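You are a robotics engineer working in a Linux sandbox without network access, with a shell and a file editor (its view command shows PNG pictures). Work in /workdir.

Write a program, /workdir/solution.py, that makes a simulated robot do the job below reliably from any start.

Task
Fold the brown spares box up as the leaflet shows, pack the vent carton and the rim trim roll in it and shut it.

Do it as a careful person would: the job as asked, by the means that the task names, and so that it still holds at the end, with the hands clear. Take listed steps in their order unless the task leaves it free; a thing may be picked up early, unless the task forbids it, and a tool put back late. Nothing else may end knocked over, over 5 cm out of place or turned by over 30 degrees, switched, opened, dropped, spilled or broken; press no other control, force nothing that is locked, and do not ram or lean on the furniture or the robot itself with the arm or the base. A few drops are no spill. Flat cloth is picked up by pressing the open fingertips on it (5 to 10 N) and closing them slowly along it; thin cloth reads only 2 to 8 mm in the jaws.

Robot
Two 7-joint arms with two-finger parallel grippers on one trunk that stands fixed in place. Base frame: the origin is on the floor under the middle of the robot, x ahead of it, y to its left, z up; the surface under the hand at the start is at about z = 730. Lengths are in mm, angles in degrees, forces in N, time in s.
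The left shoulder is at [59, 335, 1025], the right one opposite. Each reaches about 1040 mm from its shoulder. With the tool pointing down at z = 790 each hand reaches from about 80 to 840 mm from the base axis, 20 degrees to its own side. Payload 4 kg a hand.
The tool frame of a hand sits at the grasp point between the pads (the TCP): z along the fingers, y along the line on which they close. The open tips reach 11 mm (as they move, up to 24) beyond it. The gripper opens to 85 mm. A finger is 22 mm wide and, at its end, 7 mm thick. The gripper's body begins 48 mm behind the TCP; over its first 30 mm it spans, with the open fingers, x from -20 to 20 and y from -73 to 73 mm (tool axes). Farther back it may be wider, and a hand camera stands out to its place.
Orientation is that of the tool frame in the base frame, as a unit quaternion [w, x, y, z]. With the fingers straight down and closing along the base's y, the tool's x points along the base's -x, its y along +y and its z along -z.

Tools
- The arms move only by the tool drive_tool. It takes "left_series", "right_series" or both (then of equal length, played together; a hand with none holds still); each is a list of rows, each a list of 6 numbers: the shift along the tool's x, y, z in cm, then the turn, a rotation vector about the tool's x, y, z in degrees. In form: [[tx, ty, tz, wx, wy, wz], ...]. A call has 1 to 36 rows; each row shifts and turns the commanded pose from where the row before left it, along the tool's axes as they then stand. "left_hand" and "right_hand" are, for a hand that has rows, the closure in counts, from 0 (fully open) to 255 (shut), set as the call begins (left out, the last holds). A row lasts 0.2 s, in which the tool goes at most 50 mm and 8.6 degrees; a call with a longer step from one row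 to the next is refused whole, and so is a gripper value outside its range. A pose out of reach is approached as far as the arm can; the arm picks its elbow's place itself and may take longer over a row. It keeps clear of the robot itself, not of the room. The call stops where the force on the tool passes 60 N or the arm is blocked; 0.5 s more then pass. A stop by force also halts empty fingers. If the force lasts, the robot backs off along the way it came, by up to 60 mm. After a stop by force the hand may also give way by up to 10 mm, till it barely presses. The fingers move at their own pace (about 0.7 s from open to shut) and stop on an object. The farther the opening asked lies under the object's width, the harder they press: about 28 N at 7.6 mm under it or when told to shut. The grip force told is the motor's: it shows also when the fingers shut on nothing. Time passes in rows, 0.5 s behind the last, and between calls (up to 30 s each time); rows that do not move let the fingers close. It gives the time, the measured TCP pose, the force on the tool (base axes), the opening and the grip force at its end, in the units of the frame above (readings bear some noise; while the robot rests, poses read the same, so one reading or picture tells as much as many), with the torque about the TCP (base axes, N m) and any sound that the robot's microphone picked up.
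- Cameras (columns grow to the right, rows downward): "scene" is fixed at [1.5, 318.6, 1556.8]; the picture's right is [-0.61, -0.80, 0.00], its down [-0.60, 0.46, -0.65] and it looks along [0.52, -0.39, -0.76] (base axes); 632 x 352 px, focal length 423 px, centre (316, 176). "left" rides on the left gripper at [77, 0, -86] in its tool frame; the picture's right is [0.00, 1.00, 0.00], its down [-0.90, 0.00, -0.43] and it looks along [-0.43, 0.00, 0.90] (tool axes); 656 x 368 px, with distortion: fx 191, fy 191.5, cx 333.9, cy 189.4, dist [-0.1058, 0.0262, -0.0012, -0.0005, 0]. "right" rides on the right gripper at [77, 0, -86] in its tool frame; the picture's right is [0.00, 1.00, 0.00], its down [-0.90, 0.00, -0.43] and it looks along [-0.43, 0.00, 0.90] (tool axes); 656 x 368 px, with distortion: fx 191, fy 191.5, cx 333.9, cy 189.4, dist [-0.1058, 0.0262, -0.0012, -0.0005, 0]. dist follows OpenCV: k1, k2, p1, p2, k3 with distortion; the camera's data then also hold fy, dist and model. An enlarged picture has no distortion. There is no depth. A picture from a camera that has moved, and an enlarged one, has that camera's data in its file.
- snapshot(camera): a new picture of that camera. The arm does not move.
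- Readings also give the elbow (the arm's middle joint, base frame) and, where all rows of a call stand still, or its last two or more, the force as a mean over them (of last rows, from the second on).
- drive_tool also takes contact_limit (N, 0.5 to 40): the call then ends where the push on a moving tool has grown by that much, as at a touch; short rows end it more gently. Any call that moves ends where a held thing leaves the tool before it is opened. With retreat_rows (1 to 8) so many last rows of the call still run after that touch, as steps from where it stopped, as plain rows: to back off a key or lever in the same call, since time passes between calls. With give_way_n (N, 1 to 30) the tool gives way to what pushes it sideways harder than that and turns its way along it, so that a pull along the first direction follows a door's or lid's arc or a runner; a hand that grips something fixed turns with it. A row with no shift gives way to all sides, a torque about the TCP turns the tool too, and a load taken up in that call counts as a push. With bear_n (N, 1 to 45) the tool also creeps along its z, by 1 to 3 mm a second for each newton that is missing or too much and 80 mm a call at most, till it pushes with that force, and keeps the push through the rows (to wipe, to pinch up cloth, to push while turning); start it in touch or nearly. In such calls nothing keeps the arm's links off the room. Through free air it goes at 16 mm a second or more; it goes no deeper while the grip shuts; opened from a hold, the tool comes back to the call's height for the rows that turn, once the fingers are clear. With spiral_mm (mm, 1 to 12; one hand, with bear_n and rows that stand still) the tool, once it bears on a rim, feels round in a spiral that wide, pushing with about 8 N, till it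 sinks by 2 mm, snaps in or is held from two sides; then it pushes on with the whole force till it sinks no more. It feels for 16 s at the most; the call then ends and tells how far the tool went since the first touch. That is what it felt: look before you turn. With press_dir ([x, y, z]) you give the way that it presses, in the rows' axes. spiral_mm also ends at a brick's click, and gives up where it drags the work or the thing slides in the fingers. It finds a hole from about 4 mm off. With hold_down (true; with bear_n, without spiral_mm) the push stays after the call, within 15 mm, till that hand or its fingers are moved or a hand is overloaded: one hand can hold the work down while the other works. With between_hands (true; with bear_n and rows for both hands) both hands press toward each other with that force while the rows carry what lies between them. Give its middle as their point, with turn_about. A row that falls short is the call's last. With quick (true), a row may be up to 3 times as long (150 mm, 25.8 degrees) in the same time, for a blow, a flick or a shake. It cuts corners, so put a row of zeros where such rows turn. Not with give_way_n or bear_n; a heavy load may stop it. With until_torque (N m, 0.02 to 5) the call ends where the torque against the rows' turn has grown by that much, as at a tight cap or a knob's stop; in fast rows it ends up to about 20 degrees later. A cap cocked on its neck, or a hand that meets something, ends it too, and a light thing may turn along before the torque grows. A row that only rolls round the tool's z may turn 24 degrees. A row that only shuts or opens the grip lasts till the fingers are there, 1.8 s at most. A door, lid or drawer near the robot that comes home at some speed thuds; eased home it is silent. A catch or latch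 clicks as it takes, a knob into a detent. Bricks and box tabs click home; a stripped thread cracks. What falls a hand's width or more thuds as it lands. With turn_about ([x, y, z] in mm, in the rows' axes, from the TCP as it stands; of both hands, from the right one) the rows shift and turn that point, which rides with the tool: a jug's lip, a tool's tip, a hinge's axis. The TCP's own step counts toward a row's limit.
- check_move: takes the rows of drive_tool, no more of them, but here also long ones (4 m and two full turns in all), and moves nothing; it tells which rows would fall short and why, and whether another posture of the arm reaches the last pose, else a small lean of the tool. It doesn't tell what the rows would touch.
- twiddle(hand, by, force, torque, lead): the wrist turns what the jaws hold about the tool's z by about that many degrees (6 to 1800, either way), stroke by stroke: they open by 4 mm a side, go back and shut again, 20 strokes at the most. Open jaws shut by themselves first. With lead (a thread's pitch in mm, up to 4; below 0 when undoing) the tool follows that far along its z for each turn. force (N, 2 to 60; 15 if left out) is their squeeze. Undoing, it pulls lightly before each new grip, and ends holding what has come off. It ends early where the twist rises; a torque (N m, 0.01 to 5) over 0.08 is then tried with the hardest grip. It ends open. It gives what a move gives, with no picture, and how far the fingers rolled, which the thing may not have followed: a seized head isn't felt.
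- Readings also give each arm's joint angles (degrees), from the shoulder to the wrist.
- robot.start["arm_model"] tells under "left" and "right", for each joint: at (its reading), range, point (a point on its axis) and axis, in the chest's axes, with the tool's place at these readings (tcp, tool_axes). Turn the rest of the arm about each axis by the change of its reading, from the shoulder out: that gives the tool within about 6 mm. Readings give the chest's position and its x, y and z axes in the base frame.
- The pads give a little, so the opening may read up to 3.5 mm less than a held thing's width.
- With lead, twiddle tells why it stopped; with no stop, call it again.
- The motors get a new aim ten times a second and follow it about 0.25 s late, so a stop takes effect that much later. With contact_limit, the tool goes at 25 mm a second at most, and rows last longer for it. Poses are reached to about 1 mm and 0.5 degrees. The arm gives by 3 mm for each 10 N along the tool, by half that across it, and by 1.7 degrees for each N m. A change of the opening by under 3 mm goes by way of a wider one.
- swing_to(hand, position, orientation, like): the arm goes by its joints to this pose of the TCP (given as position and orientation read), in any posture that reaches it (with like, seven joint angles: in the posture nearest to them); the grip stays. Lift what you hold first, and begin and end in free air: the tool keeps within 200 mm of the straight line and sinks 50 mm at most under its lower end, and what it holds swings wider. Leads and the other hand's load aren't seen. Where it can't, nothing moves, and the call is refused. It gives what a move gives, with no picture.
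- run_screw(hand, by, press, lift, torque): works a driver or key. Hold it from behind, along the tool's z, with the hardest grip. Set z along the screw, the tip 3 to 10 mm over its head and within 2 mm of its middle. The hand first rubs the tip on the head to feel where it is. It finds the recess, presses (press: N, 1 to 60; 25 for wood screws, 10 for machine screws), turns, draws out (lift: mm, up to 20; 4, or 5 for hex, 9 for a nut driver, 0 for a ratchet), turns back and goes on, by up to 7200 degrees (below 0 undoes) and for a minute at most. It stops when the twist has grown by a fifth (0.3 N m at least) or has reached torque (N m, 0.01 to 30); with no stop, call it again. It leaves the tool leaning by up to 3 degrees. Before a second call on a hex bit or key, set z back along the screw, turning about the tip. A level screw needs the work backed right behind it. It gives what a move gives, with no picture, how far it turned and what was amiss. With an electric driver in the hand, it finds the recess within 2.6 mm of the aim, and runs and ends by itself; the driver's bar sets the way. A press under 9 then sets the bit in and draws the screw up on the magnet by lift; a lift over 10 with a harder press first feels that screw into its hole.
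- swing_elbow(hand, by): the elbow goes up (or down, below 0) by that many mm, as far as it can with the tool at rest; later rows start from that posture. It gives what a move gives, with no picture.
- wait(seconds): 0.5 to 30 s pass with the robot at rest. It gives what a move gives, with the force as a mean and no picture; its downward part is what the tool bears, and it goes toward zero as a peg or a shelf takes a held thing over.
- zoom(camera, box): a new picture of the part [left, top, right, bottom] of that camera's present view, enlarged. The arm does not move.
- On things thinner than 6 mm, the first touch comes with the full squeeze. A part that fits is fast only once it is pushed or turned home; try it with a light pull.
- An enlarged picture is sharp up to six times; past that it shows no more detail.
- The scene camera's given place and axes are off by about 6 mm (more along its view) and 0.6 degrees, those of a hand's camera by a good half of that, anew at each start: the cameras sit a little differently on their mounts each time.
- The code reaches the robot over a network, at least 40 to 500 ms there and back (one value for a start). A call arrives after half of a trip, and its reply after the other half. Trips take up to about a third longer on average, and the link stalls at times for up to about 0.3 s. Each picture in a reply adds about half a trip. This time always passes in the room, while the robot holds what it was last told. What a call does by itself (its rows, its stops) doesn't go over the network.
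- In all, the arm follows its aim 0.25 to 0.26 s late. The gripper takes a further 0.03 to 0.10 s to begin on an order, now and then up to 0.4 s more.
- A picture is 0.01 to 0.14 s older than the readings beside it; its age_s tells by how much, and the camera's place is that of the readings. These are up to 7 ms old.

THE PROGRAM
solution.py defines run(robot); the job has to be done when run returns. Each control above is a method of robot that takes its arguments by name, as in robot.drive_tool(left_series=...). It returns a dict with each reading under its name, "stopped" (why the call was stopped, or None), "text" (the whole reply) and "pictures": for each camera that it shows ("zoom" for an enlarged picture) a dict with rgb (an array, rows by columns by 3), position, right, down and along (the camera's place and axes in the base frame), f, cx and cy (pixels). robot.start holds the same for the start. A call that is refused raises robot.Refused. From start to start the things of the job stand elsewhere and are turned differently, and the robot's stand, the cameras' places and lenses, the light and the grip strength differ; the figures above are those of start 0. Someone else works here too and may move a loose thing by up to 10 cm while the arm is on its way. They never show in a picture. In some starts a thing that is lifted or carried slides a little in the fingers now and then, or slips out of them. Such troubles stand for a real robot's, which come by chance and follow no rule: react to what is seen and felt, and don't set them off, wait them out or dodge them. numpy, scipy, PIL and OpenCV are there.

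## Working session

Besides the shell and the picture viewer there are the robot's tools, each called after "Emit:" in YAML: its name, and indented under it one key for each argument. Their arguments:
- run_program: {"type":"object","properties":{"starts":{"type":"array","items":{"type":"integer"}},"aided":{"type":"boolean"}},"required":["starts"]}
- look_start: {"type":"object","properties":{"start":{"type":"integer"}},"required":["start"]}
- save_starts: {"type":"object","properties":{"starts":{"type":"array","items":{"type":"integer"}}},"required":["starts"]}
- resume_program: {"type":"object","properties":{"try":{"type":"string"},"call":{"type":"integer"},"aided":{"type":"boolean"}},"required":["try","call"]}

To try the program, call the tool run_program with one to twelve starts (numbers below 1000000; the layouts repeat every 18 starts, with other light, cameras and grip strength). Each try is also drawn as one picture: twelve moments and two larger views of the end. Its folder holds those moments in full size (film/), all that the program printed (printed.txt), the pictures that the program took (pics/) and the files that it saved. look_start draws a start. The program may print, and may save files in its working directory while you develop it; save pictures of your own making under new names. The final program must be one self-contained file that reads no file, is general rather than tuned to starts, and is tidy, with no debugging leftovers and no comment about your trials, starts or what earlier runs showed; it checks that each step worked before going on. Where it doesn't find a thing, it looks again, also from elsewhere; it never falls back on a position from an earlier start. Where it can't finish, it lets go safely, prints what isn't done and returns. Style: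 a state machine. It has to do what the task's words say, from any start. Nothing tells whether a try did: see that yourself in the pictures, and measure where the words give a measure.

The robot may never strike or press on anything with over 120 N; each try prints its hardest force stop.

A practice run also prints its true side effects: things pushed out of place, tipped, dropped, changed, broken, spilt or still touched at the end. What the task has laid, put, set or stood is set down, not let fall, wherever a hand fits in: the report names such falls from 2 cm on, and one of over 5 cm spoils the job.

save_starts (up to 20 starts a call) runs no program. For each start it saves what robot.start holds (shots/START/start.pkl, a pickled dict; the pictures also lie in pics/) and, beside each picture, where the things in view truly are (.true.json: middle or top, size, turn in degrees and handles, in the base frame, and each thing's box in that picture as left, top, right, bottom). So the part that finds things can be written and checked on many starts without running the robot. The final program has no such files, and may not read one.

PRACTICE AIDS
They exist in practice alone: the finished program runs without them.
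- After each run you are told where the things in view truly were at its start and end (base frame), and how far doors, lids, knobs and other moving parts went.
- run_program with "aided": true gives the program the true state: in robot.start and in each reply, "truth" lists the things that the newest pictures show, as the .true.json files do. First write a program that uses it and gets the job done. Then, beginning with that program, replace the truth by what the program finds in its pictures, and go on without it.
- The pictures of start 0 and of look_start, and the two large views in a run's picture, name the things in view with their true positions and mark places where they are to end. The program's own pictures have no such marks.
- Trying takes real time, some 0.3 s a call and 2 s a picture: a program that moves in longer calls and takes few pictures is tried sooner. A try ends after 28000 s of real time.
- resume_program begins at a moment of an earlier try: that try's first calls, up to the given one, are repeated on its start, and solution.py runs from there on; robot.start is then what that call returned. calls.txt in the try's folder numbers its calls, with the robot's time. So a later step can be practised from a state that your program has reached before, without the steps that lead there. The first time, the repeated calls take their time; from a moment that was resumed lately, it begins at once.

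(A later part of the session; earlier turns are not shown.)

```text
truly, parts that move: brown spares box lid turns from 90 (shut) to 0 (open) degrees: 0 at the start, -1.2 to 93.7 on the way, 93.7 at the end; brown spares box lid flap turns from 90 (shut) to 0 (open) degrees: 0 at the start, 0 to 108.8 on the way, 85.8 at the end; brown spares box left front ear turns from 90 (shut) to 0 (open) degrees: -0 at the start, -26 to 167.1 on the way, 89.6 at the end; brown spares box right lid wing turns from 90 (shut) to 0 (open) degrees: 0 at the start, 0 to 172 on the way, 96.4 at the end; brown spares box left lid wing turns from 90 (shut) to 0 (open) degrees: 0 at the start, 0 to 170.8 on the way, 95.4 at the end; brown spares box back wall turns from 90 (shut) to 0 (open) degrees: -0 at the start, -2 to 90.6 on the way, 87.3 at the end; brown spares box inner wall turns from 90 (shut) to 0 (open) degrees: 0 at the start, 0 to 109.2 on the way, 85.5 at the end; brown spares box wall top turns from 90 (shut) to 0 (open) degrees: -0 at the start, -0 to 98.1 on the way, 93.6 at the end
fold the far side: the things are not where the work needs them
The box is packed and shut.

start 132: the program ran to its end; ended at 907 s after 465 calls; force stops 0; side effects: none; picture: runs/074_start132/film.png
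truly, at the start (base frame, mm): brown spares box middle [477.0, -307.0, 731.0], turned 35.0 degrees; vent carton middle [401.0, 122.0, 744.0], turned 129.0 degrees; brown spares box inside top [476.0, -306.0, 733.0], turned 35.0 degrees; rim trim roll middle [531.0, 2.0, 740.0], turned 153.0 degrees; brown spares box lid flap middle [307.0, -62.0, 731.0], turned to 0.0 degrees (shut 90.0, open 0.0); brown spares box right lid wing middle [449.0, -75.0, 731.0], turned to 0.0 degrees (shut 90.0, open 0.0); brown spares box left front ear middle [440.0, -463.0, 731.0], turned to -0.0 degrees (shut 90.0, open 0.0); brown spares box front wall middle [536.0, -393.0, 731.0], turned to -0.0 degrees (shut 90.0, open 0.0); brown spares box left side middle [379.0, -375.0, 731.0], turned to 0.0 degrees (shut 90.0, open 0.0); brown spares box lid middle [361.0, -140.0, 731.0], turned to -0.0 degrees (shut 90.0, open 0.0); brown spares box wall top middle [551.0, -414.0, 731.0], turned to -0.0 degrees (shut 90.0, open 0.0); brown spares box inner wall middle [566.0, -435.0, 731.0], turned to 0.0 degrees (shut 90.0, open 0.0); brown spares box right back ear middle [515.0, -154.0, 731.0], turned to 0.0 degrees (shut 90.0, open 0.0); brown spares box left back ear middle [320.0, -290.0, 731.0], turned to 0.0 degrees (shut 90.0, open 0.0); brown spares box left lid wing middle [270.0, -200.0, 731.0], turned to 0.0 degrees (shut 90.0, open 0.0); brown spares box back wall middle [417.0, -221.0, 731.0], turned to -0.0 degrees (shut 90.0, open 0.0)
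truly, at the end (base frame, mm): brown spares box inside top [419.0, -117.0, 733.0], turned 0.0 degrees; brown spares box wall top middle [419.0, -198.0, 776.0], turned to 92.2 degrees (shut 90.0, open 0.0); brown spares box front wall middle [419.0, -201.0, 754.0], turned to 89.4 degrees (shut 90.0, open 0.0); brown spares box inner wall middle [419.0, -194.0, 754.0], turned to 86.9 degrees (shut 90.0, open 0.0); brown spares box lid flap middle [419.0, -189.0, 755.0], turned to 85.7 degrees (shut 90.0, open 0.0); brown spares box back wall middle [419.0, -36.0, 754.0], turned to 87.3 degrees (shut 90.0, open 0.0); brown spares box lid middle [419.0, -112.0, 775.0], turned to 93.9 degrees (shut 90.0, open 0.0); brown spares box right side middle [516.0, -119.0, 754.0], turned to 89.6 degrees (shut 90.0, open 0.0); brown spares box left lid wing middle [329.0, -115.0, 758.0], turned to 95.3 degrees (shut 90.0, open 0.0); brown spares box left side middle [322.0, -119.0, 754.0], turned to 89.6 degrees (shut 90.0, open 0.0); spares box leaflet middle [771.0, -170.0, 863.0], turned -82.0 degrees
truly, parts that move: brown spares box lid flap turns from 90 (shut) to 0 (open) degrees: 0 at the start, 0 to 106.8 on the way, 85.7 at the end; brown spares box right lid wing turns from 90 (shut) to 0 (open) degrees: 0 at the start, 0 to 171.7 on the way, 96.4 at the end; brown spares box left front ear turns from 90 (shut) to 0 (open) degrees: -0 at the start, -26.9 to 167.9 on the way, 89.6 at the end; brown spares box front wall turns from 90 (shut) to 0 (open) degrees: -0 at the start, -0.1 to 91.6 on the way, 89.4 at the end; brown spares box left side turns from 90 (shut) to 0 (open) degrees: 0 at the start, 0 to 145.7 on the way, 89.6 at the end; brown spares box lid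 turns from 90 (shut) to 0 (open) degrees: -0 at the start, -0.6 to 93.9 on the way, 93.9 at the end; brown spares box wall top turns from 90 (shut) to 0 (open) degrees: -0 at the start, -0 to 97.7 on the way, 92.2 at the end; brown spares box inner wall turns from 90 (shut) to 0 (open) degrees: 0 at the start, 0 to 109.2 on the way, 86.9 at the end
fold the far side: the things are not where the work needs them
shut the lid: the box is hard to reach
The box is packed and shut.

start 135: the program ran to its end; ended at 729 s after 404 calls; force stops 0; side effects: none; picture: runs/074_start135/film.png
truly, at the start (base frame, mm): brown spares box middle [417.0, -218.0, 731.0], turned 0.0 degrees; vent carton middle [295.0, 208.0, 744.0], turned -58.0 degrees; brown spares box inside top [417.0, -216.0, 733.0], turned 0.0 degrees; rim trim roll middle [468.0, 262.0, 740.0], turned 7.0 degrees; brown spares box lid flap middle [415.0, 80.0, 731.0], turned to 0.0 degrees (shut 90.0, open 0.0); brown spares box right lid wing middle [525.0, -11.0, 731.0], turned to 0.0 degrees (shut 90.0, open 0.0); brown spares box front wall middle [417.0, -322.0, 731.0], turned to -0.0 degrees (shut 90.0, open 0.0); brown spares box right side middle [536.0, -217.0, 731.0], turned to 0.0 degrees (shut 90.0, open 0.0); brown spares box right front ear middle [536.0, -324.0, 731.0], turned to -0.0 degrees (shut 90.0, open 0.0); brown spares box wall top middle [418.0, -348.0, 731.0], turned to -0.0 degrees (shut 90.0, open 0.0); brown spares box inner wall middle [418.0, -374.0, 731.0], turned to 0.0 degrees (shut 90.0, open 0.0); brown spares box lid middle [416.0, -15.0, 731.0], turned to 0.0 degrees (shut 90.0, open 0.0); spares box leaflet middle [750.0, -55.0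, 863.0], turned -96.0 degrees; brown spares box back wall middle [416.0, -114.0, 731.0], turned to -0.0 degrees (shut 90.0, open 0.0); brown spares box right back ear middle [535.0, -114.0, 731.0], turned to 0.0 degrees (shut 90.0, open 0.0); brown spares box left side middle [298.0, -219.0, 731.0], turned to 0.0 degrees (shut 90.0, open 0.0)
truly, at the end (base frame, mm): brown spares box inside top [399.0, -129.0, 733.0], turned 0.0 degrees; brown spares box wall top middle [398.0, -209.0, 776.0], turned to 91.6 degrees (shut 90.0, open 0.0); brown spares box front wall middle [398.0, -212.0, 754.0], turned to 89.4 degrees (shut 90.0, open 0.0); brown spares box inner wall middle [398.0, -205.0, 754.0], turned to 87.5 degrees (shut 90.0, open 0.0); brown spares box lid flap middle [398.0, -201.0, 755.0], turned to 85.6 degrees (shut 90.0, open 0.0); brown spares box back wall middle [399.0, -48.0, 754.0], turned to 87.3 degrees (shut 90.0, open 0.0); brown spares box lid middle [399.0, -123.0, 775.0], turned to 94.0 degrees (shut 90.0, open 0.0); brown spares box right side middle [495.0, -131.0, 754.0], turned to 89.6 degrees (shut 90.0, open 0.0); brown spares box left lid wing middle [309.0, -125.0, 758.0], turned to 96.1 degrees (shut 90.0, open 0.0); brown spares box left side middle [302.0, -130.0, 754.0], turned to 89.6 degrees (shut 90.0, open 0.0); spares box leaflet middle [750.0, -55.0, 863.0], turned -96.0 degrees
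truly, parts that move: brown spares box lid flap turns from 90 (shut) to 0 (open) degrees: 0 at the start, 0 to 107.4 on the way, 85.6 at the end; brown spares box right lid wing turns from 90 (shut) to 0 (open) degrees: 0 at the start, 0 to 172 on the way, 96.9 at the end; brown spares box front wall turns from 90 (shut) to 0 (open) degrees: -0 at the start, -0.1 to 91.4 on the way, 89.4 at the end; brown spares box right side turns from 90 (shut) to 0 (open) degrees: 0 at the start, 0 to 146.4 on the way, 89.6 at the end; brown spares box right front ear turns from 90 (shut) to 0 (open) degrees: -0 at the start, -27.9 to 168.5 on the way, 89.6 at the end; brown spares box wall top turns from 90 (shut) to 0 (open) degrees: -0 at the start, -0 to 97.5 on the way, 91.6 at the end; brown spares box inner wall turns from 90 (shut) to 0 (open) degrees: 0 at the start, 0 to 109.5 on the way, 87.5 at the end; brown spares box lid turns from 90 (shut) to 0 (open) degrees: 0 at the start, -1.4 to 94 on the way, 94 at the end
fold the far side: the things are not where the work needs them
shut the lid: the box is hard to reach
The box is packed and shut.

start 143: the program ran to its end; ended at 805 s after 442 calls; force stops 0; side effects: none; picture: runs/074_start143/film.png
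truly, at the start (base frame, mm): brown spares box middle [553.0, -139.0, 731.0], turned -32.0 degrees; vent carton middle [410.0, 188.0, 744.0], turned 5.0 degrees; brown spares box inside top [554.0, -138.0, 733.0], turned -32.0 degrees; rim trim roll middle [419.0, 35.0, 740.0], turned -87.0 degrees; brown spares box left lid wing middle [568.0, 94.0, 731.0], turned to 0.0 degrees (shut 90.0, open 0.0); brown spares box front wall middle [499.0, -228.0, 731.0], turned to -0.0 degrees (shut 90.0, open 0.0); brown spares box wall top middle [485.0, -250.0, 731.0], turned to -0.0 degrees (shut 90.0, open 0.0); brown spares box left back ear middle [506.0, 11.0, 731.0], turned to 0.0 degrees (shut 90.0, open 0.0); brown spares box inner wall middle [472.0, -272.0, 731.0], turned to 0.0 degrees (shut 90.0, open 0.0); brown spares box left front ear middle [396.0, -168.0, 731.0], turned to -0.0 degrees (shut 90.0, open 0.0); brown spares box lid flap middle [709.0, 115.0, 731.0], turned to 0.0 degrees (shut 90.0, open 0.0); brown spares box right front ear middle [599.0, -292.0, 731.0], turned to -0.0 degrees (shut 90.0, open 0.0); brown spares box lid middle [660.0, 34.0, 731.0], turned to 0.0 degrees (shut 90.0, open 0.0); brown spares box left side middle [452.0, -77.0, 731.0], turned to 0.0 degrees (shut 90.0, open 0.0); brown spares box right side middle [655.0, -202.0, 731.0], turned to 0.0 degrees (shut 90.0, open 0.0); brown spares box back wall middle [608.0, -50.0, 731.0], turned to -0.0 degrees (shut 90.0, open 0.0)
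truly, at the end (base frame, mm): brown spares box middle [420.0, -111.0, 731.0], turned 0.0 degrees; brown spares box inside top [420.0, -109.0, 733.0], turned 0.0 degrees; brown spares box wall top middle [420.0, -189.0, 776.0], turned to 91.4 degrees (shut 90.0, open 0.0); brown spares box front wall middle [420.0, -192.0, 754.0], turned to 89.3 degrees (shut 90.0, open 0.0); brown spares box inner wall middle [420.0, -185.0, 754.0], turned to 87.7 degrees (shut 90.0, open 0.0); brown spares box lid flap middle [420.0, -181.0, 755.0], turned to 85.6 degrees (shut 90.0, open 0.0); brown spares box back wall middle [420.0, -28.0, 754.0], turned to 87.3 degrees (shut 90.0, open 0.0); brown spares box lid middle [420.0, -104.0, 775.0], turned to 94.0 degrees (shut 90.0, open 0.0); brown spares box right side middle [517.0, -111.0, 754.0], turned to 89.5 degrees (shut 90.0, open 0.0); brown spares box left lid wing middle [330.0, -106.0, 758.0], turned to 96.2 degrees (shut 90.0, open 0.0); brown spares box left side middle [323.0, -111.0, 754.0], turned to 89.5 degrees (shut 90.0, open 0.0)
truly, parts that move: brown spares box left lid wing turns from 90 (shut) to 0 (open) degrees: 0 at the start, 0 to 170.9 on the way, 96.2 at the end; brown spares box front wall turns from 90 (shut) to 0 (open) degrees: -0 at the start, -0.1 to 91.6 on the way, 89.3 at the end; brown spares box wall top turns from 90 (shut) to 0 (open) degrees: -0 at the start, -0 to 97.6 on the way, 91.4 at the end; brown spares box left back ear turns from 90 (shut) to 0 (open) degrees: 0 at the start, -27.8 to 169.2 on the way, 89.4 at the end; brown spares box inner wall turns from 90 (shut) to 0 (open) degrees: 0 at the start, 0 to 109.8 on the way, 87.7 at the end; brown spares box left front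 ear turns from 90 (shut) to 0 (open) degrees: -0 at the start, -27.9 to 167.5 on the way, 89.6 at the end; brown spares box lid flap turns from 90 (shut) to 0 (open) degrees: 0 at the start, 0 to 104.9 on the way, 85.6 at the end; brown spares box right front ear turns from 90 (shut) to 0 (open) degrees: -0 at the start, -27.9 to 168.4 on the way, 89.6 at the end
fold the far side: the things are not where the work needs them
shut the lid: the box is hard to reach
The box is packed and shut.
```

```bash
cd /workdir; python3 dev/ends.py 074; grep -c -i click runs/074_start122/calls.txt runs/074_start121/calls.txt; head -5 runs/074_start122/calls.txt | cut -c1-200
```

```text
runs/074_start122/calls.txt:0
runs/074_start121/calls.txt:0
1 2.0 s drive_tool
2 18.2 s swing_to
3 20.1 s swing_to
4 20.2 s snapshot
5 20.4 s snapshot
```

View /workdir/m1.png

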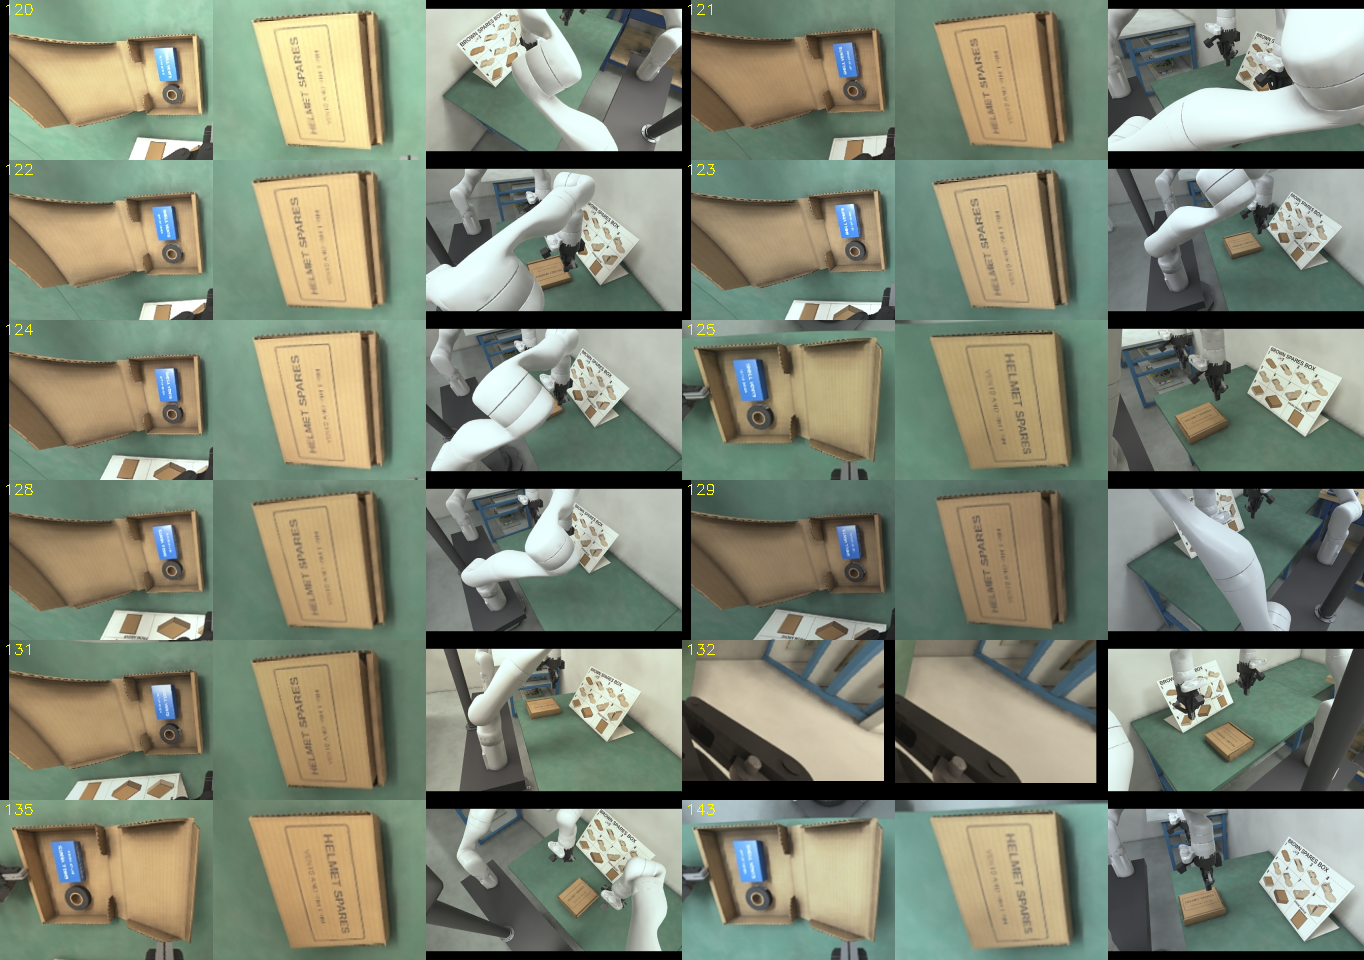

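```bash
cd /workdir; python3 - <<'EOF'
import glob,cv2,numpy as np
def pics(d): return sorted(glob.glob(d+'/pics/*.png'),key=lambda f:int(f.split('/')[-1].split('_')[0]))
a=pics('runs/074_start132'); b=pics('runs/074_start122'); c=pics('runs/074_start121')
print([f.split('/')[-1] for f in a[-10:]],[f.split('/')[-1] for f in b[-10:]])
def big(f): return cv2.resize(cv2.imread(f)[20:204,200:528],(656,368),interpolation=cv2.INTER_CUBIC)
L=[cv2.imread(a[-7]),cv2.imread(a[-1]),big(b[-6]),big(c[-6])]
cv2.imwrite('m1.png',np.vstack([np.hstack(L[:2]),np.hstack(L[2:])]))
EOF
grep -h "click" runs/06[2-5]*/log.txt | cut -c1-140 | sort | uniq -c | sort -rn | head -5; grep -h "== END" runs/0[56]*/log.txt | grep -o "WT=[0-9]* \|IW=[0-9]* " | sort | uniq -c
```

```text
['464_right.png', '475_left.png', '476_right.png', '479_left.png', '480_right.png', '488_left.png', '505_left.png', '506_right.png', '511_left.png', '512_right.png'] ['367_left.png', '368_right.png', '373_left.png', '378_left.png', '379_right.png', '385_right.png', '402_left.png', '403_right.png', '409_left.png', '410_right.png']
     18    TEXT heard: click, click
      4 IW=84 
     21 IW=85 
     17 IW=86 
      7 IW=87 
      2 IW=88 
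      3 IW=90 
      2 IW=91 
      1 IW=92 
      2 IW=94 
      1 IW=99 
      1 WT=47 
      1 WT=80 
      1 WT=85 
      1 WT=87 
      2 WT=88 
      3 WT=89 
      2 WT=91 
      7 WT=92 
     12 WT=93 
     26 WT=94 
      4 WT=95 
```

View /workdir/m1.png

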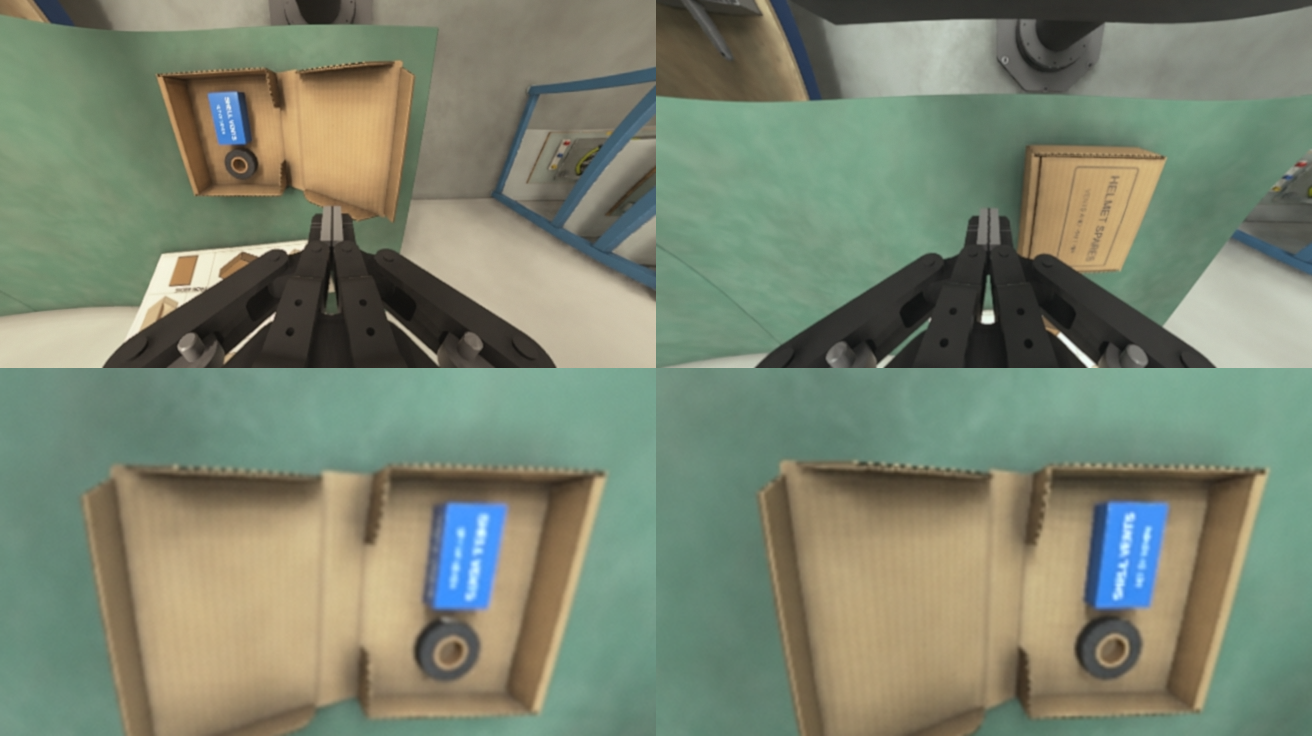

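Emit:
run_program:
  starts: [1008,1009,1012,1015,1016,1018,1019,1020,1021,1022,1023,1024]

```text
start 1008: the program ran to its end; ended at 678 s after 378 calls; force stops 0; side effects: none; picture: runs/075_start1008/film.png
truly, at the start (base frame, mm): brown spares box middle [526.0, -147.0, 731.0], turned -162.0 degrees; vent carton middle [483.0, 134.0, 744.0], turned -38.0 degrees; brown spares box inside top [527.0, -148.0, 733.0], turned -162.0 degrees; rim trim roll middle [363.0, 76.0, 740.0], turned 39.0 degrees; brown spares box back wall middle [558.0, -246.0, 731.0], turned to -0.0 degrees (shut 90.0, open 0.0); brown spares box right back ear middle [445.0, -282.0, 731.0], turned to 0.0 degrees (shut 90.0, open 0.0); brown spares box right side middle [413.0, -183.0, 731.0], turned to 0.0 degrees (shut 90.0, open 0.0); brown spares box inner wall middle [479.0, 1.0, 731.0], turned to 0.0 degrees (shut 90.0, open 0.0); brown spares box wall top middle [486.0, -23.0, 731.0], turned to -0.0 degrees (shut 90.0, open 0.0); brown spares box left front ear middle [607.0, -9.0, 731.0], turned to -0.0 degrees (shut 90.0, open 0.0); brown spares box lid middle [589.0, -340.0, 731.0], turned to 0.0 degrees (shut 90.0, open 0.0); brown spares box right lid wing middle [486.0, -377.0, 731.0], turned to 0.0 degrees (shut 90.0, open 0.0); brown spares box front wall middle [494.0, -48.0, 731.0], turned to -0.0 degrees (shut 90.0, open 0.0); brown spares box left back ear middle [671.0, -209.0, 731.0], turned to 0.0 degrees (shut 90.0, open 0.0); brown spares box right front ear middle [380.0, -82.0, 731.0], turned to -0.0 degrees (shut 90.0, open 0.0); brown spares box left side middle [640.0, -110.0, 731.0], turned to 0.0 degrees (shut 90.0, open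 0.0)
truly, at the end (base frame, mm): brown spares box inside top [484.0, -143.0, 733.0], turned -177.0 degrees; brown spares box wall top middle [480.0, -63.0, 776.0], turned to 94.6 degrees (shut 90.0, open 0.0); brown spares box lid flap middle [480.0, -71.0, 757.0], turned to 86.3 degrees (shut 90.0, open 0.0); brown spares box front wall middle [480.0, -59.0, 754.0], turned to 89.4 degrees (shut 90.0, open 0.0); brown spares box inner wall middle [480.0, -66.0, 754.0], turned to 84.5 degrees (shut 90.0, open 0.0); brown spares box back wall middle [488.0, -224.0, 754.0], turned to 87.2 degrees (shut 90.0, open 0.0); brown spares box lid middle [484.0, -148.0, 776.0], turned to 93.3 degrees (shut 90.0, open 0.0); brown spares box left side middle [580.0, -136.0, 754.0], turned to 89.7 degrees (shut 90.0, open 0.0); brown spares box right lid wing middle [394.0, -150.0, 759.0], turned to 96.8 degrees (shut 90.0, open 0.0); brown spares box right side middle [387.0, -146.0, 754.0], turned to 89.7 degrees (shut 90.0, open 0.0); spares box leaflet middle [836.0, -244.0, 863.0], turned -93.0 degrees
truly, parts that move: brown spares box back wall turns from 90 (shut) to 0 (open) degrees: -0 at the start, -2.1 to 90.6 on the way, 87.2 at the end; brown spares box right back ear turns from 90 (shut) to 0 (open) degrees: 0 at the start, -26.6 to 168.7 on the way, 89.4 at the end; brown spares box right side turns from 90 (shut) to 0 (open) degrees: 0 at the start, 0 to 145.5 on the way, 89.7 at the end; brown spares box inner wall turns from 90 (shut) to 0 (open) degrees: 0 at the start, 0 to 109.8 on the way, 84.5 at the end; brown spares box wall top turns from 90 (shut) to 0 (open) degrees: -0 at the start, -0 to 98.3 on the way, 94.6 at the end; brown spares box left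 front ear turns from 90 (shut) to 0 (open) degrees: -0 at the start, -28.7 to 168.3 on the way, 89.6 at the end; brown spares box lid turns from 90 (shut) to 0 (open) degrees: 0 at the start, -1.1 to 93.3 on the way, 93.3 at the end; brown spares box right lid wing turns from 90 (shut) to 0 (open) degrees: 0 at the start, 0 to 172 on the way, 96.8 at the end
fold the far side: the things are not where the work needs them
The box is packed and shut.

start 1009: the program ran to its end; ended at 802 s after 376 calls; force stops 0; side effects: none; picture: runs/075_start1009/film.png
truly, at the start (base frame, mm): brown spares box middle [492.0, -99.0, 731.0], turned -168.0 degrees; vent carton middle [487.0, 255.0, 744.0], turned -104.0 degrees; brown spares box inside top [493.0, -100.0, 733.0], turned -168.0 degrees; rim trim roll middle [557.0, 155.0, 740.0], turned 30.0 degrees; brown spares box back wall middle [514.0, -201.0, 731.0], turned to -0.0 degrees (shut 90.0, open 0.0); brown spares box lid middle [534.0, -297.0, 731.0], turned to 0.0 degrees (shut 90.0, open 0.0); brown spares box right back ear middle [397.0, -225.0, 731.0], turned to 0.0 degrees (shut 90.0, open 0.0); brown spares box left back ear middle [630.0, -175.0, 731.0], turned to 0.0 degrees (shut 90.0, open 0.0); brown spares box right lid wing middle [428.0, -323.0, 731.0], turned to 0.0 degrees (shut 90.0, open 0.0); brown spares box right side middle [376.0, -123.0, 731.0], turned to 0.0 degrees (shut 90.0, open 0.0); brown spares box left lid wing middle [642.0, -278.0, 731.0], turned to 0.0 degrees (shut 90.0, open 0.0); brown spares box left side middle [609.0, -74.0, 731.0], turned to 0.0 degrees (shut 90.0, open 0.0); brown spares box inner wall middle [460.0, 54.0, 731.0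], turned to 0.0 degrees (shut 90.0, open 0.0); brown spares box lid flap middle [554.0, -390.0, 731.0], turned to 0.0 degrees (shut 90.0, open 0.0); brown spares box front wall middle [470.0, 3.0, 731.0], turned to -0.0 degrees (shut 90.0, open 0.0); brown spares box wall top middle [465.0, 29.0, 731.0], turned to -0.0 degrees (shut 90.0, open 0.0)
truly, at the end (base frame, mm): brown spares box inside top [490.0, -99.0, 733.0], turned -178.0 degrees; brown spares box wall top middle [487.0, -19.0, 776.0], turned to 93.8 degrees (shut 90.0, open 0.0); brown spares box front wall middle [487.0, -15.0, 754.0], turned to 89.4 degrees (shut 90.0, open 0.0); brown spares box inner wall middle [487.0, -23.0, 754.0], turned to 85.3 degrees (shut 90.0, open 0.0); brown spares box lid flap middle [487.0, -27.0, 755.0], turned to 85.6 degrees (shut 90.0, open 0.0); brown spares box back wall middle [493.0, -180.0, 754.0], turned to 87.3 degrees (shut 90.0, open 0.0); brown spares box lid middle [490.0, -104.0, 775.0], turned to 94.0 degrees (shut 90.0, open 0.0); brown spares box left side middle [586.0, -94.0, 754.0], turned to 89.8 degrees (shut 90.0, open 0.0); brown spares box right lid wing middle [400.0, -105.0, 758.0], turned to 96.4 degrees (shut 90.0, open 0.0); brown spares box right side middle [393.0, -101.0, 754.0], turned to 89.7 degrees (shut 90.0, open 0.0); spares box leaflet middle [849.0, -109.0, 863.0], turned -96.0 degrees
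truly, parts that move: brown spares box back wall turns from 90 (shut) to 0 (open) degrees: -0 at the start, -1.9 to 90.6 on the way, 87.3 at the end; brown spares box lid turns from 90 (shut) to 0 (open) degrees: 0 at the start, -0.8 to 94 on the way, 94 at the end; brown spares box right back ear turns from 90 (shut) to 0 (open) degrees: 0 at the start, -25.6 to 170.9 on the way, 89.4 at the end; brown spares box left back ear turns from 90 (shut) to 0 (open) degrees: 0 at the start, -27.9 to 166.9 on the way, 89.4 at the end; brown spares box right lid wing turns from 90 (shut) to 0 (open) degrees: 0 at the start, 0 to 170.6 on the way, 96.4 at the end; brown spares box right side turns from 90 (shut) to 0 (open) degrees: 0 at the start, 0 to 145.2 on the way, 89.7 at the end; brown spares box left lid wing turns from 90 (shut) to 0 (open) degrees: 0 at the start, 0 to 170.6 on the way, 96.4 at the end; brown spares box left side turns from 90 (shut) to 0 (open) degrees: 0 at the start, 0 to 146.6 on the way, 89.8 at the end
fold the far side: the things are not where the work needs them
The box is packed and shut.

start 1012: the program ran to its end; ended at 663 s after 366 calls; force stops 0; side effects: none; picture: runs/075_start1012/film.png
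truly, at the start (base frame, mm): brown spares box middle [466.0, -7.0, 731.0], turned 174.0 degrees; vent carton middle [385.0, 251.0, 744.0], turned 99.0 degrees; brown spares box inside top [466.0, -9.0, 733.0], turned 174.0 degrees; rim trim roll middle [594.0, 234.0, 740.0], turned 11.0 degrees; brown spares box left back ear middle [574.0, -123.0, 731.0], turned to 0.0 degrees (shut 90.0, open 0.0); brown spares box back wall middle [456.0, -111.0, 731.0], turned to -0.0 degrees (shut 90.0, open 0.0); brown spares box left side middle [585.0, -19.0, 731.0], turned to 0.0 degrees (shut 90.0, open 0.0); brown spares box left lid wing middle [554.0, -224.0, 731.0], turned to 0.0 degrees (shut 90.0, open 0.0); brown spares box lid middle [446.0, -210.0, 731.0], turned to 0.0 degrees (shut 90.0, open 0.0); spares box leaflet middle [777.0, -168.0, 863.0], turned -94.0 degrees; brown spares box right back ear middle [337.0, -98.0, 731.0], turned to 0.0 degrees (shut 90.0, open 0.0); brown spares box left front ear middle [595.0, 87.0, 731.0], turned to -0.0 degrees (shut 90.0, open 0.0); brown spares box lid flap middle [436.0, -304.0, 731.0], turned to 0.0 degrees (shut 90.0, open 0.0); brown spares box right lid wing middle [337.0, -201.0, 731.0], turned to 0.0 degrees (shut 90.0, open 0.0); brown spares box front wall middle [477.0, 96.0, 731.0], turned to -0.0 degrees (shut 90.0, open 0.0); brown spares box right side middle [348.0, 5.0, 731.0], turned to 0.0 degrees (shut 90.0, open 0.0)
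truly, at the end (base frame, mm): brown spares box inside top [459.0, -10.0, 733.0], turned -179.0 degrees; brown spares box wall top middle [457.0, 70.0, 776.0], turned to 94.7 degrees (shut 90.0, open 0.0); brown spares box front wall middle [457.0, 73.0, 754.0], turned to 89.4 degrees (shut 90.0, open 0.0); brown spares box lid flap middle [457.0, 62.0, 755.0], turned to 85.7 degrees (shut 90.0, open 0.0); brown spares box inner wall middle [457.0, 66.0, 754.0], turned to 84.4 degrees (shut 90.0, open 0.0); brown spares box back wall middle [460.0, -91.0, 754.0], turned to 87.3 degrees (shut 90.0, open 0.0); brown spares box lid middle [459.0, -16.0, 775.0], turned to 93.9 degrees (shut 90.0, open 0.0); brown spares box left side middle [555.0, -7.0, 754.0], turned to 89.8 degrees (shut 90.0, open 0.0); brown spares box right lid wing middle [369.0, -14.0, 758.0], turned to 96.8 degrees (shut 90.0, open 0.0); brown spares box right side middle [362.0, -10.0, 754.0], turned to 89.8 degrees (shut 90.0, open 0.0); spares box leaflet middle [777.0, -168.0, 863.0], turned -94.0 degrees
truly, parts that move: brown spares box left back ear turns from 90 (shut) to 0 (open) degrees: 0 at the start, -27.9 to 167.4 on the way, 89.4 at the end; brown spares box back wall turns from 90 (shut) to 0 (open) degrees: -0 at the start, -1.8 to 90.6 on the way, 87.3 at the end; brown spares box left side turns from 90 (shut) to 0 (open) degrees: 0 at the start, 0 to 146.5 on the way, 89.8 at the end; brown spares box left lid wing turns from 90 (shut) to 0 (open) degrees: 0 at the start, 0 to 172 on the way, 96.8 at the end; brown spares box lid turns from 90 (shut) to 0 (open) degrees: 0 at the start, -0.9 to 93.9 on the way, 93.9 at the end; brown spares box right back ear turns from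 90 (shut) to 0 (open) degrees: 0 at the start, -27.9 to 168.5 on the way, 89.4 at the end; brown spares box left front ear turns from 90 (shut) to 0 (open) degrees: -0 at the start, -27.9 to 168.5 on the way, 89.6 at the end; brown spares box lid flap turns from 90 (shut) to 0 (open) degrees: 0 at the start, 0 to 109.9 on the way, 85.7 at the end
fold the far side: the things are not where the work needs them
The box is packed and shut.

start 1015: the program ran to its end; ended at 735 s after 373 calls; force stops 0; side effects: none; picture: runs/075_start1015/film.png
truly, at the start (base frame, mm): brown spares box middle [531.0, -73.0, 731.0], turned -168.0 degrees; vent carton middle [512.0, 183.0, 744.0], turned 72.0 degrees; brown spares box inside top [531.0, -75.0, 733.0], turned -168.0 degrees; rim trim roll middle [609.0, 172.0, 740.0], turned -107.0 degrees; brown spares box back wall middle [552.0, -175.0, 731.0], turned to -0.0 degrees (shut 90.0, open 0.0); brown spares box right back ear middle [436.0, -199.0, 731.0], turned to 0.0 degrees (shut 90.0, open 0.0); brown spares box lid middle [572.0, -272.0, 731.0], turned to 0.0 degrees (shut 90.0, open 0.0); brown spares box inner wall middle [500.0, 79.0, 731.0], turned to 0.0 degrees (shut 90.0, open 0.0); brown spares box right lid wing middle [466.0, -297.0, 731.0], turned to 0.0 degrees (shut 90.0, open 0.0); brown spares box right side middle [414.0, -97.0, 731.0], turned to 0.0 degrees (shut 90.0, open 0.0); brown spares box wall top middle [505.0, 54.0, 731.0], turned to -0.0 degrees (shut 90.0, open 0.0); brown spares box front wall middle [510.0, 29.0, 731.0], turned to -0.0 degrees (shut 90.0, open 0.0); brown spares box left back ear middle [669.0, -151.0, 731.0], turned to 0.0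 degrees (shut 90.0, open 0.0); brown spares box left front ear middle [626.0, 55.0, 731.0], turned to -0.0 degrees (shut 90.0, open 0.0); brown spares box left lid wing middle [680.0, -253.0, 731.0], turned to 0.0 degrees (shut 90.0, open 0.0); brown spares box lid flap middle [591.0, -365.0, 731.0], turned to 0.0 degrees (shut 90.0, open 0.0)
truly, at the end (base frame, mm): brown spares box middle [478.0, -88.0, 731.0], turned -178.0 degrees; brown spares box inside top [478.0, -90.0, 733.0], turned -178.0 degrees; brown spares box wall top middle [475.0, -10.0, 776.0], turned to 94.2 degrees (shut 90.0, open 0.0); brown spares box front wall middle [475.0, -6.0, 754.0], turned to 89.4 degrees (shut 90.0, open 0.0); brown spares box lid flap middle [475.0, -18.0, 755.0], turned to 85.8 degrees (shut 90.0, open 0.0); brown spares box inner wall middle [475.0, -13.0, 754.0], turned to 84.9 degrees (shut 90.0, open 0.0); brown spares box back wall middle [481.0, -171.0, 754.0], turned to 87.3 degrees (shut 90.0, open 0.0); brown spares box lid middle [478.0, -95.0, 775.0], turned to 93.8 degrees (shut 90.0, open 0.0); brown spares box left side middle [575.0, -84.0, 754.0], turned to 89.7 degrees (shut 90.0, open 0.0); brown spares box right lid wing middle [388.0, -96.0, 758.0], turned to 96.7 degrees (shut 90.0, open 0.0); brown spares box right side middle [381.0, -92.0, 754.0], turned to 89.7 degrees (shut 90.0, open 0.0); spares box leaflet middle [808.0, -180.0, 863.0], turned -84.0 degrees
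truly, parts that move: brown spares box back wall turns from 90 (shut) to 0 (open) degrees: -0 at the start, -1.9 to 90.6 on the way, 87.3 at the end; brown spares box right back ear turns from 90 (shut) to 0 (open) degrees: 0 at the start, -26.8 to 168.1 on the way, 89.4 at the end; brown spares box lid turns from 90 (shut) to 0 (open) degrees: 0 at the start, -0.8 to 93.8 on the way, 93.8 at the end; brown spares box inner wall turns from 90 (shut) to 0 (open) degrees: 0 at the start, 0 to 109.3 on the way, 84.9 at the end; brown spares box right lid wing turns from 90 (shut) to 0 (open) degrees: 0 at the start, 0 to 171 on the way, 96.7 at the end; brown spares box right side turns from 90 (shut) to 0 (open) degrees: 0 at the start, 0 to 145.6 on the way, 89.7 at the end; brown spares box wall top turns from 90 (shut) to 0 (open) degrees: -0 at the start, -0 to 97.8 on the way, 94.2 at the end; brown spares box front wall turns from 90 (shut) to 0 (open) degrees: -0 at the start, -0.1 to 91.2 on the way, 89.4 at the end
fold the far side: the things are not where the work needs them
The box is packed and shut.

start 1016: the program ran to its end; ended at 685 s after 372 calls; force stops 0; side effects: none; picture: runs/075_start1016/film.png
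truly, at the start (base frame, mm): brown spares box middle [406.0, -138.0, 731.0], turned -164.0 degrees; vent carton middle [295.0, 118.0, 744.0], turned -123.0 degrees; brown spares box inside top [406.0, -140.0, 733.0], turned -164.0 degrees; rim trim roll middle [556.0, 107.0, 740.0], turned 48.0 degrees; spares box leaflet middle [720.0, -200.0, 863.0], turned -87.0 degrees; brown spares box left back ear middle [549.0, -205.0, 731.0], turned to 0.0 degrees (shut 90.0, open 0.0); brown spares box left side middle [520.0, -105.0, 731.0], turned to 0.0 degrees (shut 90.0, open 0.0); brown spares box left front ear middle [490.0, -3.0, 731.0], turned to -0.0 degrees (shut 90.0, open 0.0); brown spares box back wall middle [435.0, -239.0, 731.0], turned to -0.0 degrees (shut 90.0, open 0.0); brown spares box left lid wing middle [568.0, -306.0, 731.0], turned to 0.0 degrees (shut 90.0, open 0.0); brown spares box lid middle [462.0, -334.0, 731.0], turned to 0.0 degrees (shut 90.0, open 0.0); brown spares box inner wall middle [362.0, 11.0, 731.0], turned to 0.0 degrees (shut 90.0, open 0.0); brown spares box wall top middle [369.0, -13.0, 731.0], turned to -0.0 degrees (shut 90.0, open 0.0); brown spares box front wall middle [376.0, -38.0, 731.0], turned to -0.0 degrees (shut 90.0, open 0.0); brown spares box right back ear middle [320.0, -271.0, 731.0], turned to 0.0 degrees (shut 90.0, open 0.0); brown spares box right side middle [291.0, -172.0, 731.0], turned to 0.0 degrees (shut 90.0, open 0.0)
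truly, at the end (base frame, mm): brown spares box inside top [426.0, -192.0, 733.0], turned -178.0 degrees; brown spares box wall top middle [424.0, -112.0, 776.0], turned to 93.5 degrees (shut 90.0, open 0.0); brown spares box front wall middle [424.0, -109.0, 754.0], turned to 89.4 degrees (shut 90.0, open 0.0); brown spares box lid flap middle [424.0, -120.0, 755.0], turned to 85.7 degrees (shut 90.0, open 0.0); brown spares box inner wall middle [424.0, -116.0, 754.0], turned to 85.6 degrees (shut 90.0, open 0.0); brown spares box back wall middle [429.0, -273.0, 754.0], turned to 87.3 degrees (shut 90.0, open 0.0); brown spares box lid middle [426.0, -198.0, 775.0], turned to 93.8 degrees (shut 90.0, open 0.0); brown spares box left side middle [523.0, -188.0, 754.0], turned to 89.6 degrees (shut 90.0, open 0.0); brown spares box right lid wing middle [336.0, -198.0, 758.0], turned to 96.8 degrees (shut 90.0, open 0.0); brown spares box right side middle [330.0, -193.0, 754.0], turned to 89.6 degrees (shut 90.0, open 0.0); spares box leaflet middle [720.0, -200.0, 863.0], turned -87.0 degrees
truly, parts that move: brown spares box left back ear turns from 90 (shut) to 0 (open) degrees: 0 at the start, -27.9 to 167.5 on the way, 89.4 at the end; brown spares box left side turns from 90 (shut) to 0 (open) degrees: 0 at the start, 0 to 146.3 on the way, 89.6 at the end; brown spares box left front ear turns from 90 (shut) to 0 (open) degrees: -0 at the start, -27.9 to 167.7 on the way, 89.6 at the end; brown spares box back wall turns from 90 (shut) to 0 (open) degrees: -0 at the start, -2 to 90.6 on the way, 87.3 at the end; brown spares box left lid wing turns from 90 (shut) to 0 (open) degrees: 0 at the start, 0 to 171.6 on the way, 96.3 at the end; brown spares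 box lid turns from 90 (shut) to 0 (open) degrees: 0 at the start, -0.6 to 93.8 on the way, 93.8 at the end; brown spares box inner wall turns from 90 (shut) to 0 (open) degrees: 0 at the start, 0 to 109.6 on the way, 85.6 at the end; brown spares box wall top turns from 90 (shut) to 0 (open) degrees: -0 at the start, -0 to 98 on the way, 93.5 at the end
fold the far side: the things are not where the work needs them
The box is packed and shut.

start 1018: the program ran to its end; ended at 769 s after 408 calls; force stops 0; side effects: none; picture: runs/075_start1018/film.png
truly, at the start (base frame, mm): brown spares box middle [561.0, -154.0, 731.0], turned 170.0 degrees; vent carton middle [424.0, 91.0, 744.0], turned -164.0 degrees; brown spares box inside top [560.0, -156.0, 733.0], turned 170.0 degrees; rim trim roll middle [709.0, 74.0, 740.0], turned -76.0 degrees; brown spares box right lid wing middle [417.0, -338.0, 731.0], turned to 0.0 degrees (shut 90.0, open 0.0); brown spares box right back ear middle [425.0, -235.0, 731.0], turned to 0.0 degrees (shut 90.0, open 0.0); brown spares box lid middle [525.0, -354.0, 731.0], turned to 0.0 degrees (shut 90.0, open 0.0); brown spares box inner wall middle [588.0, -1.0, 731.0], turned to 0.0 degrees (shut 90.0, open 0.0); brown spares box back wall middle [542.0, -257.0, 731.0], turned to -0.0 degrees (shut 90.0, open 0.0); brown spares box right front ear middle [462.0, -28.0, 731.0], turned to -0.0 degrees (shut 90.0, open 0.0); brown spares box wall top middle [583.0, -26.0, 731.0], turned to -0.0 degrees (shut 90.0, open 0.0); brown spares box lid flap middle [509.0, -447.0, 731.0], turned to 0.0 degrees (shut 90.0, open 0.0); brown spares box right side middle [443.0, -133.0, 731.0], turned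 to 0.0 degrees (shut 90.0, open 0.0); brown spares box front wall middle [579.0, -51.0, 731.0], turned to -0.0 degrees (shut 90.0, open 0.0); brown spares box left lid wing middle [632.0, -376.0, 731.0], turned to 0.0 degrees (shut 90.0, open 0.0); brown spares box left back ear middle [660.0, -277.0, 731.0], turned to 0.0 degrees (shut 90.0, open 0.0)
truly, at the end (base frame, mm): brown spares box inside top [468.0, -163.0, 733.0], turned -180.0 degrees; brown spares box wall top middle [468.0, -82.0, 776.0], turned to 93.6 degrees (shut 90.0, open 0.0); brown spares box front wall middle [468.0, -79.0, 754.0], turned to 89.4 degrees (shut 90.0, open 0.0); brown spares box lid flap middle [468.0, -91.0, 755.0], turned to 85.8 degrees (shut 90.0, open 0.0); brown spares box inner wall middle [468.0, -86.0, 754.0], turned to 85.5 degrees (shut 90.0, open 0.0); brown spares box back wall middle [469.0, -244.0, 754.0], turned to 87.3 degrees (shut 90.0, open 0.0); brown spares box lid middle [468.0, -168.0, 775.0], turned to 93.8 degrees (shut 90.0, open 0.0); brown spares box left side middle [565.0, -160.0, 754.0], turned to 89.6 degrees (shut 90.0, open 0.0); brown spares box right lid wing middle [378.0, -166.0, 758.0], turned to 96.0 degrees (shut 90.0, open 0.0); brown spares box right side middle [372.0, -161.0, 754.0], turned to 89.9 degrees (shut 90.0, open 0.0); spares box leaflet middle [839.0, -221.0, 863.0], turned -86.0 degrees
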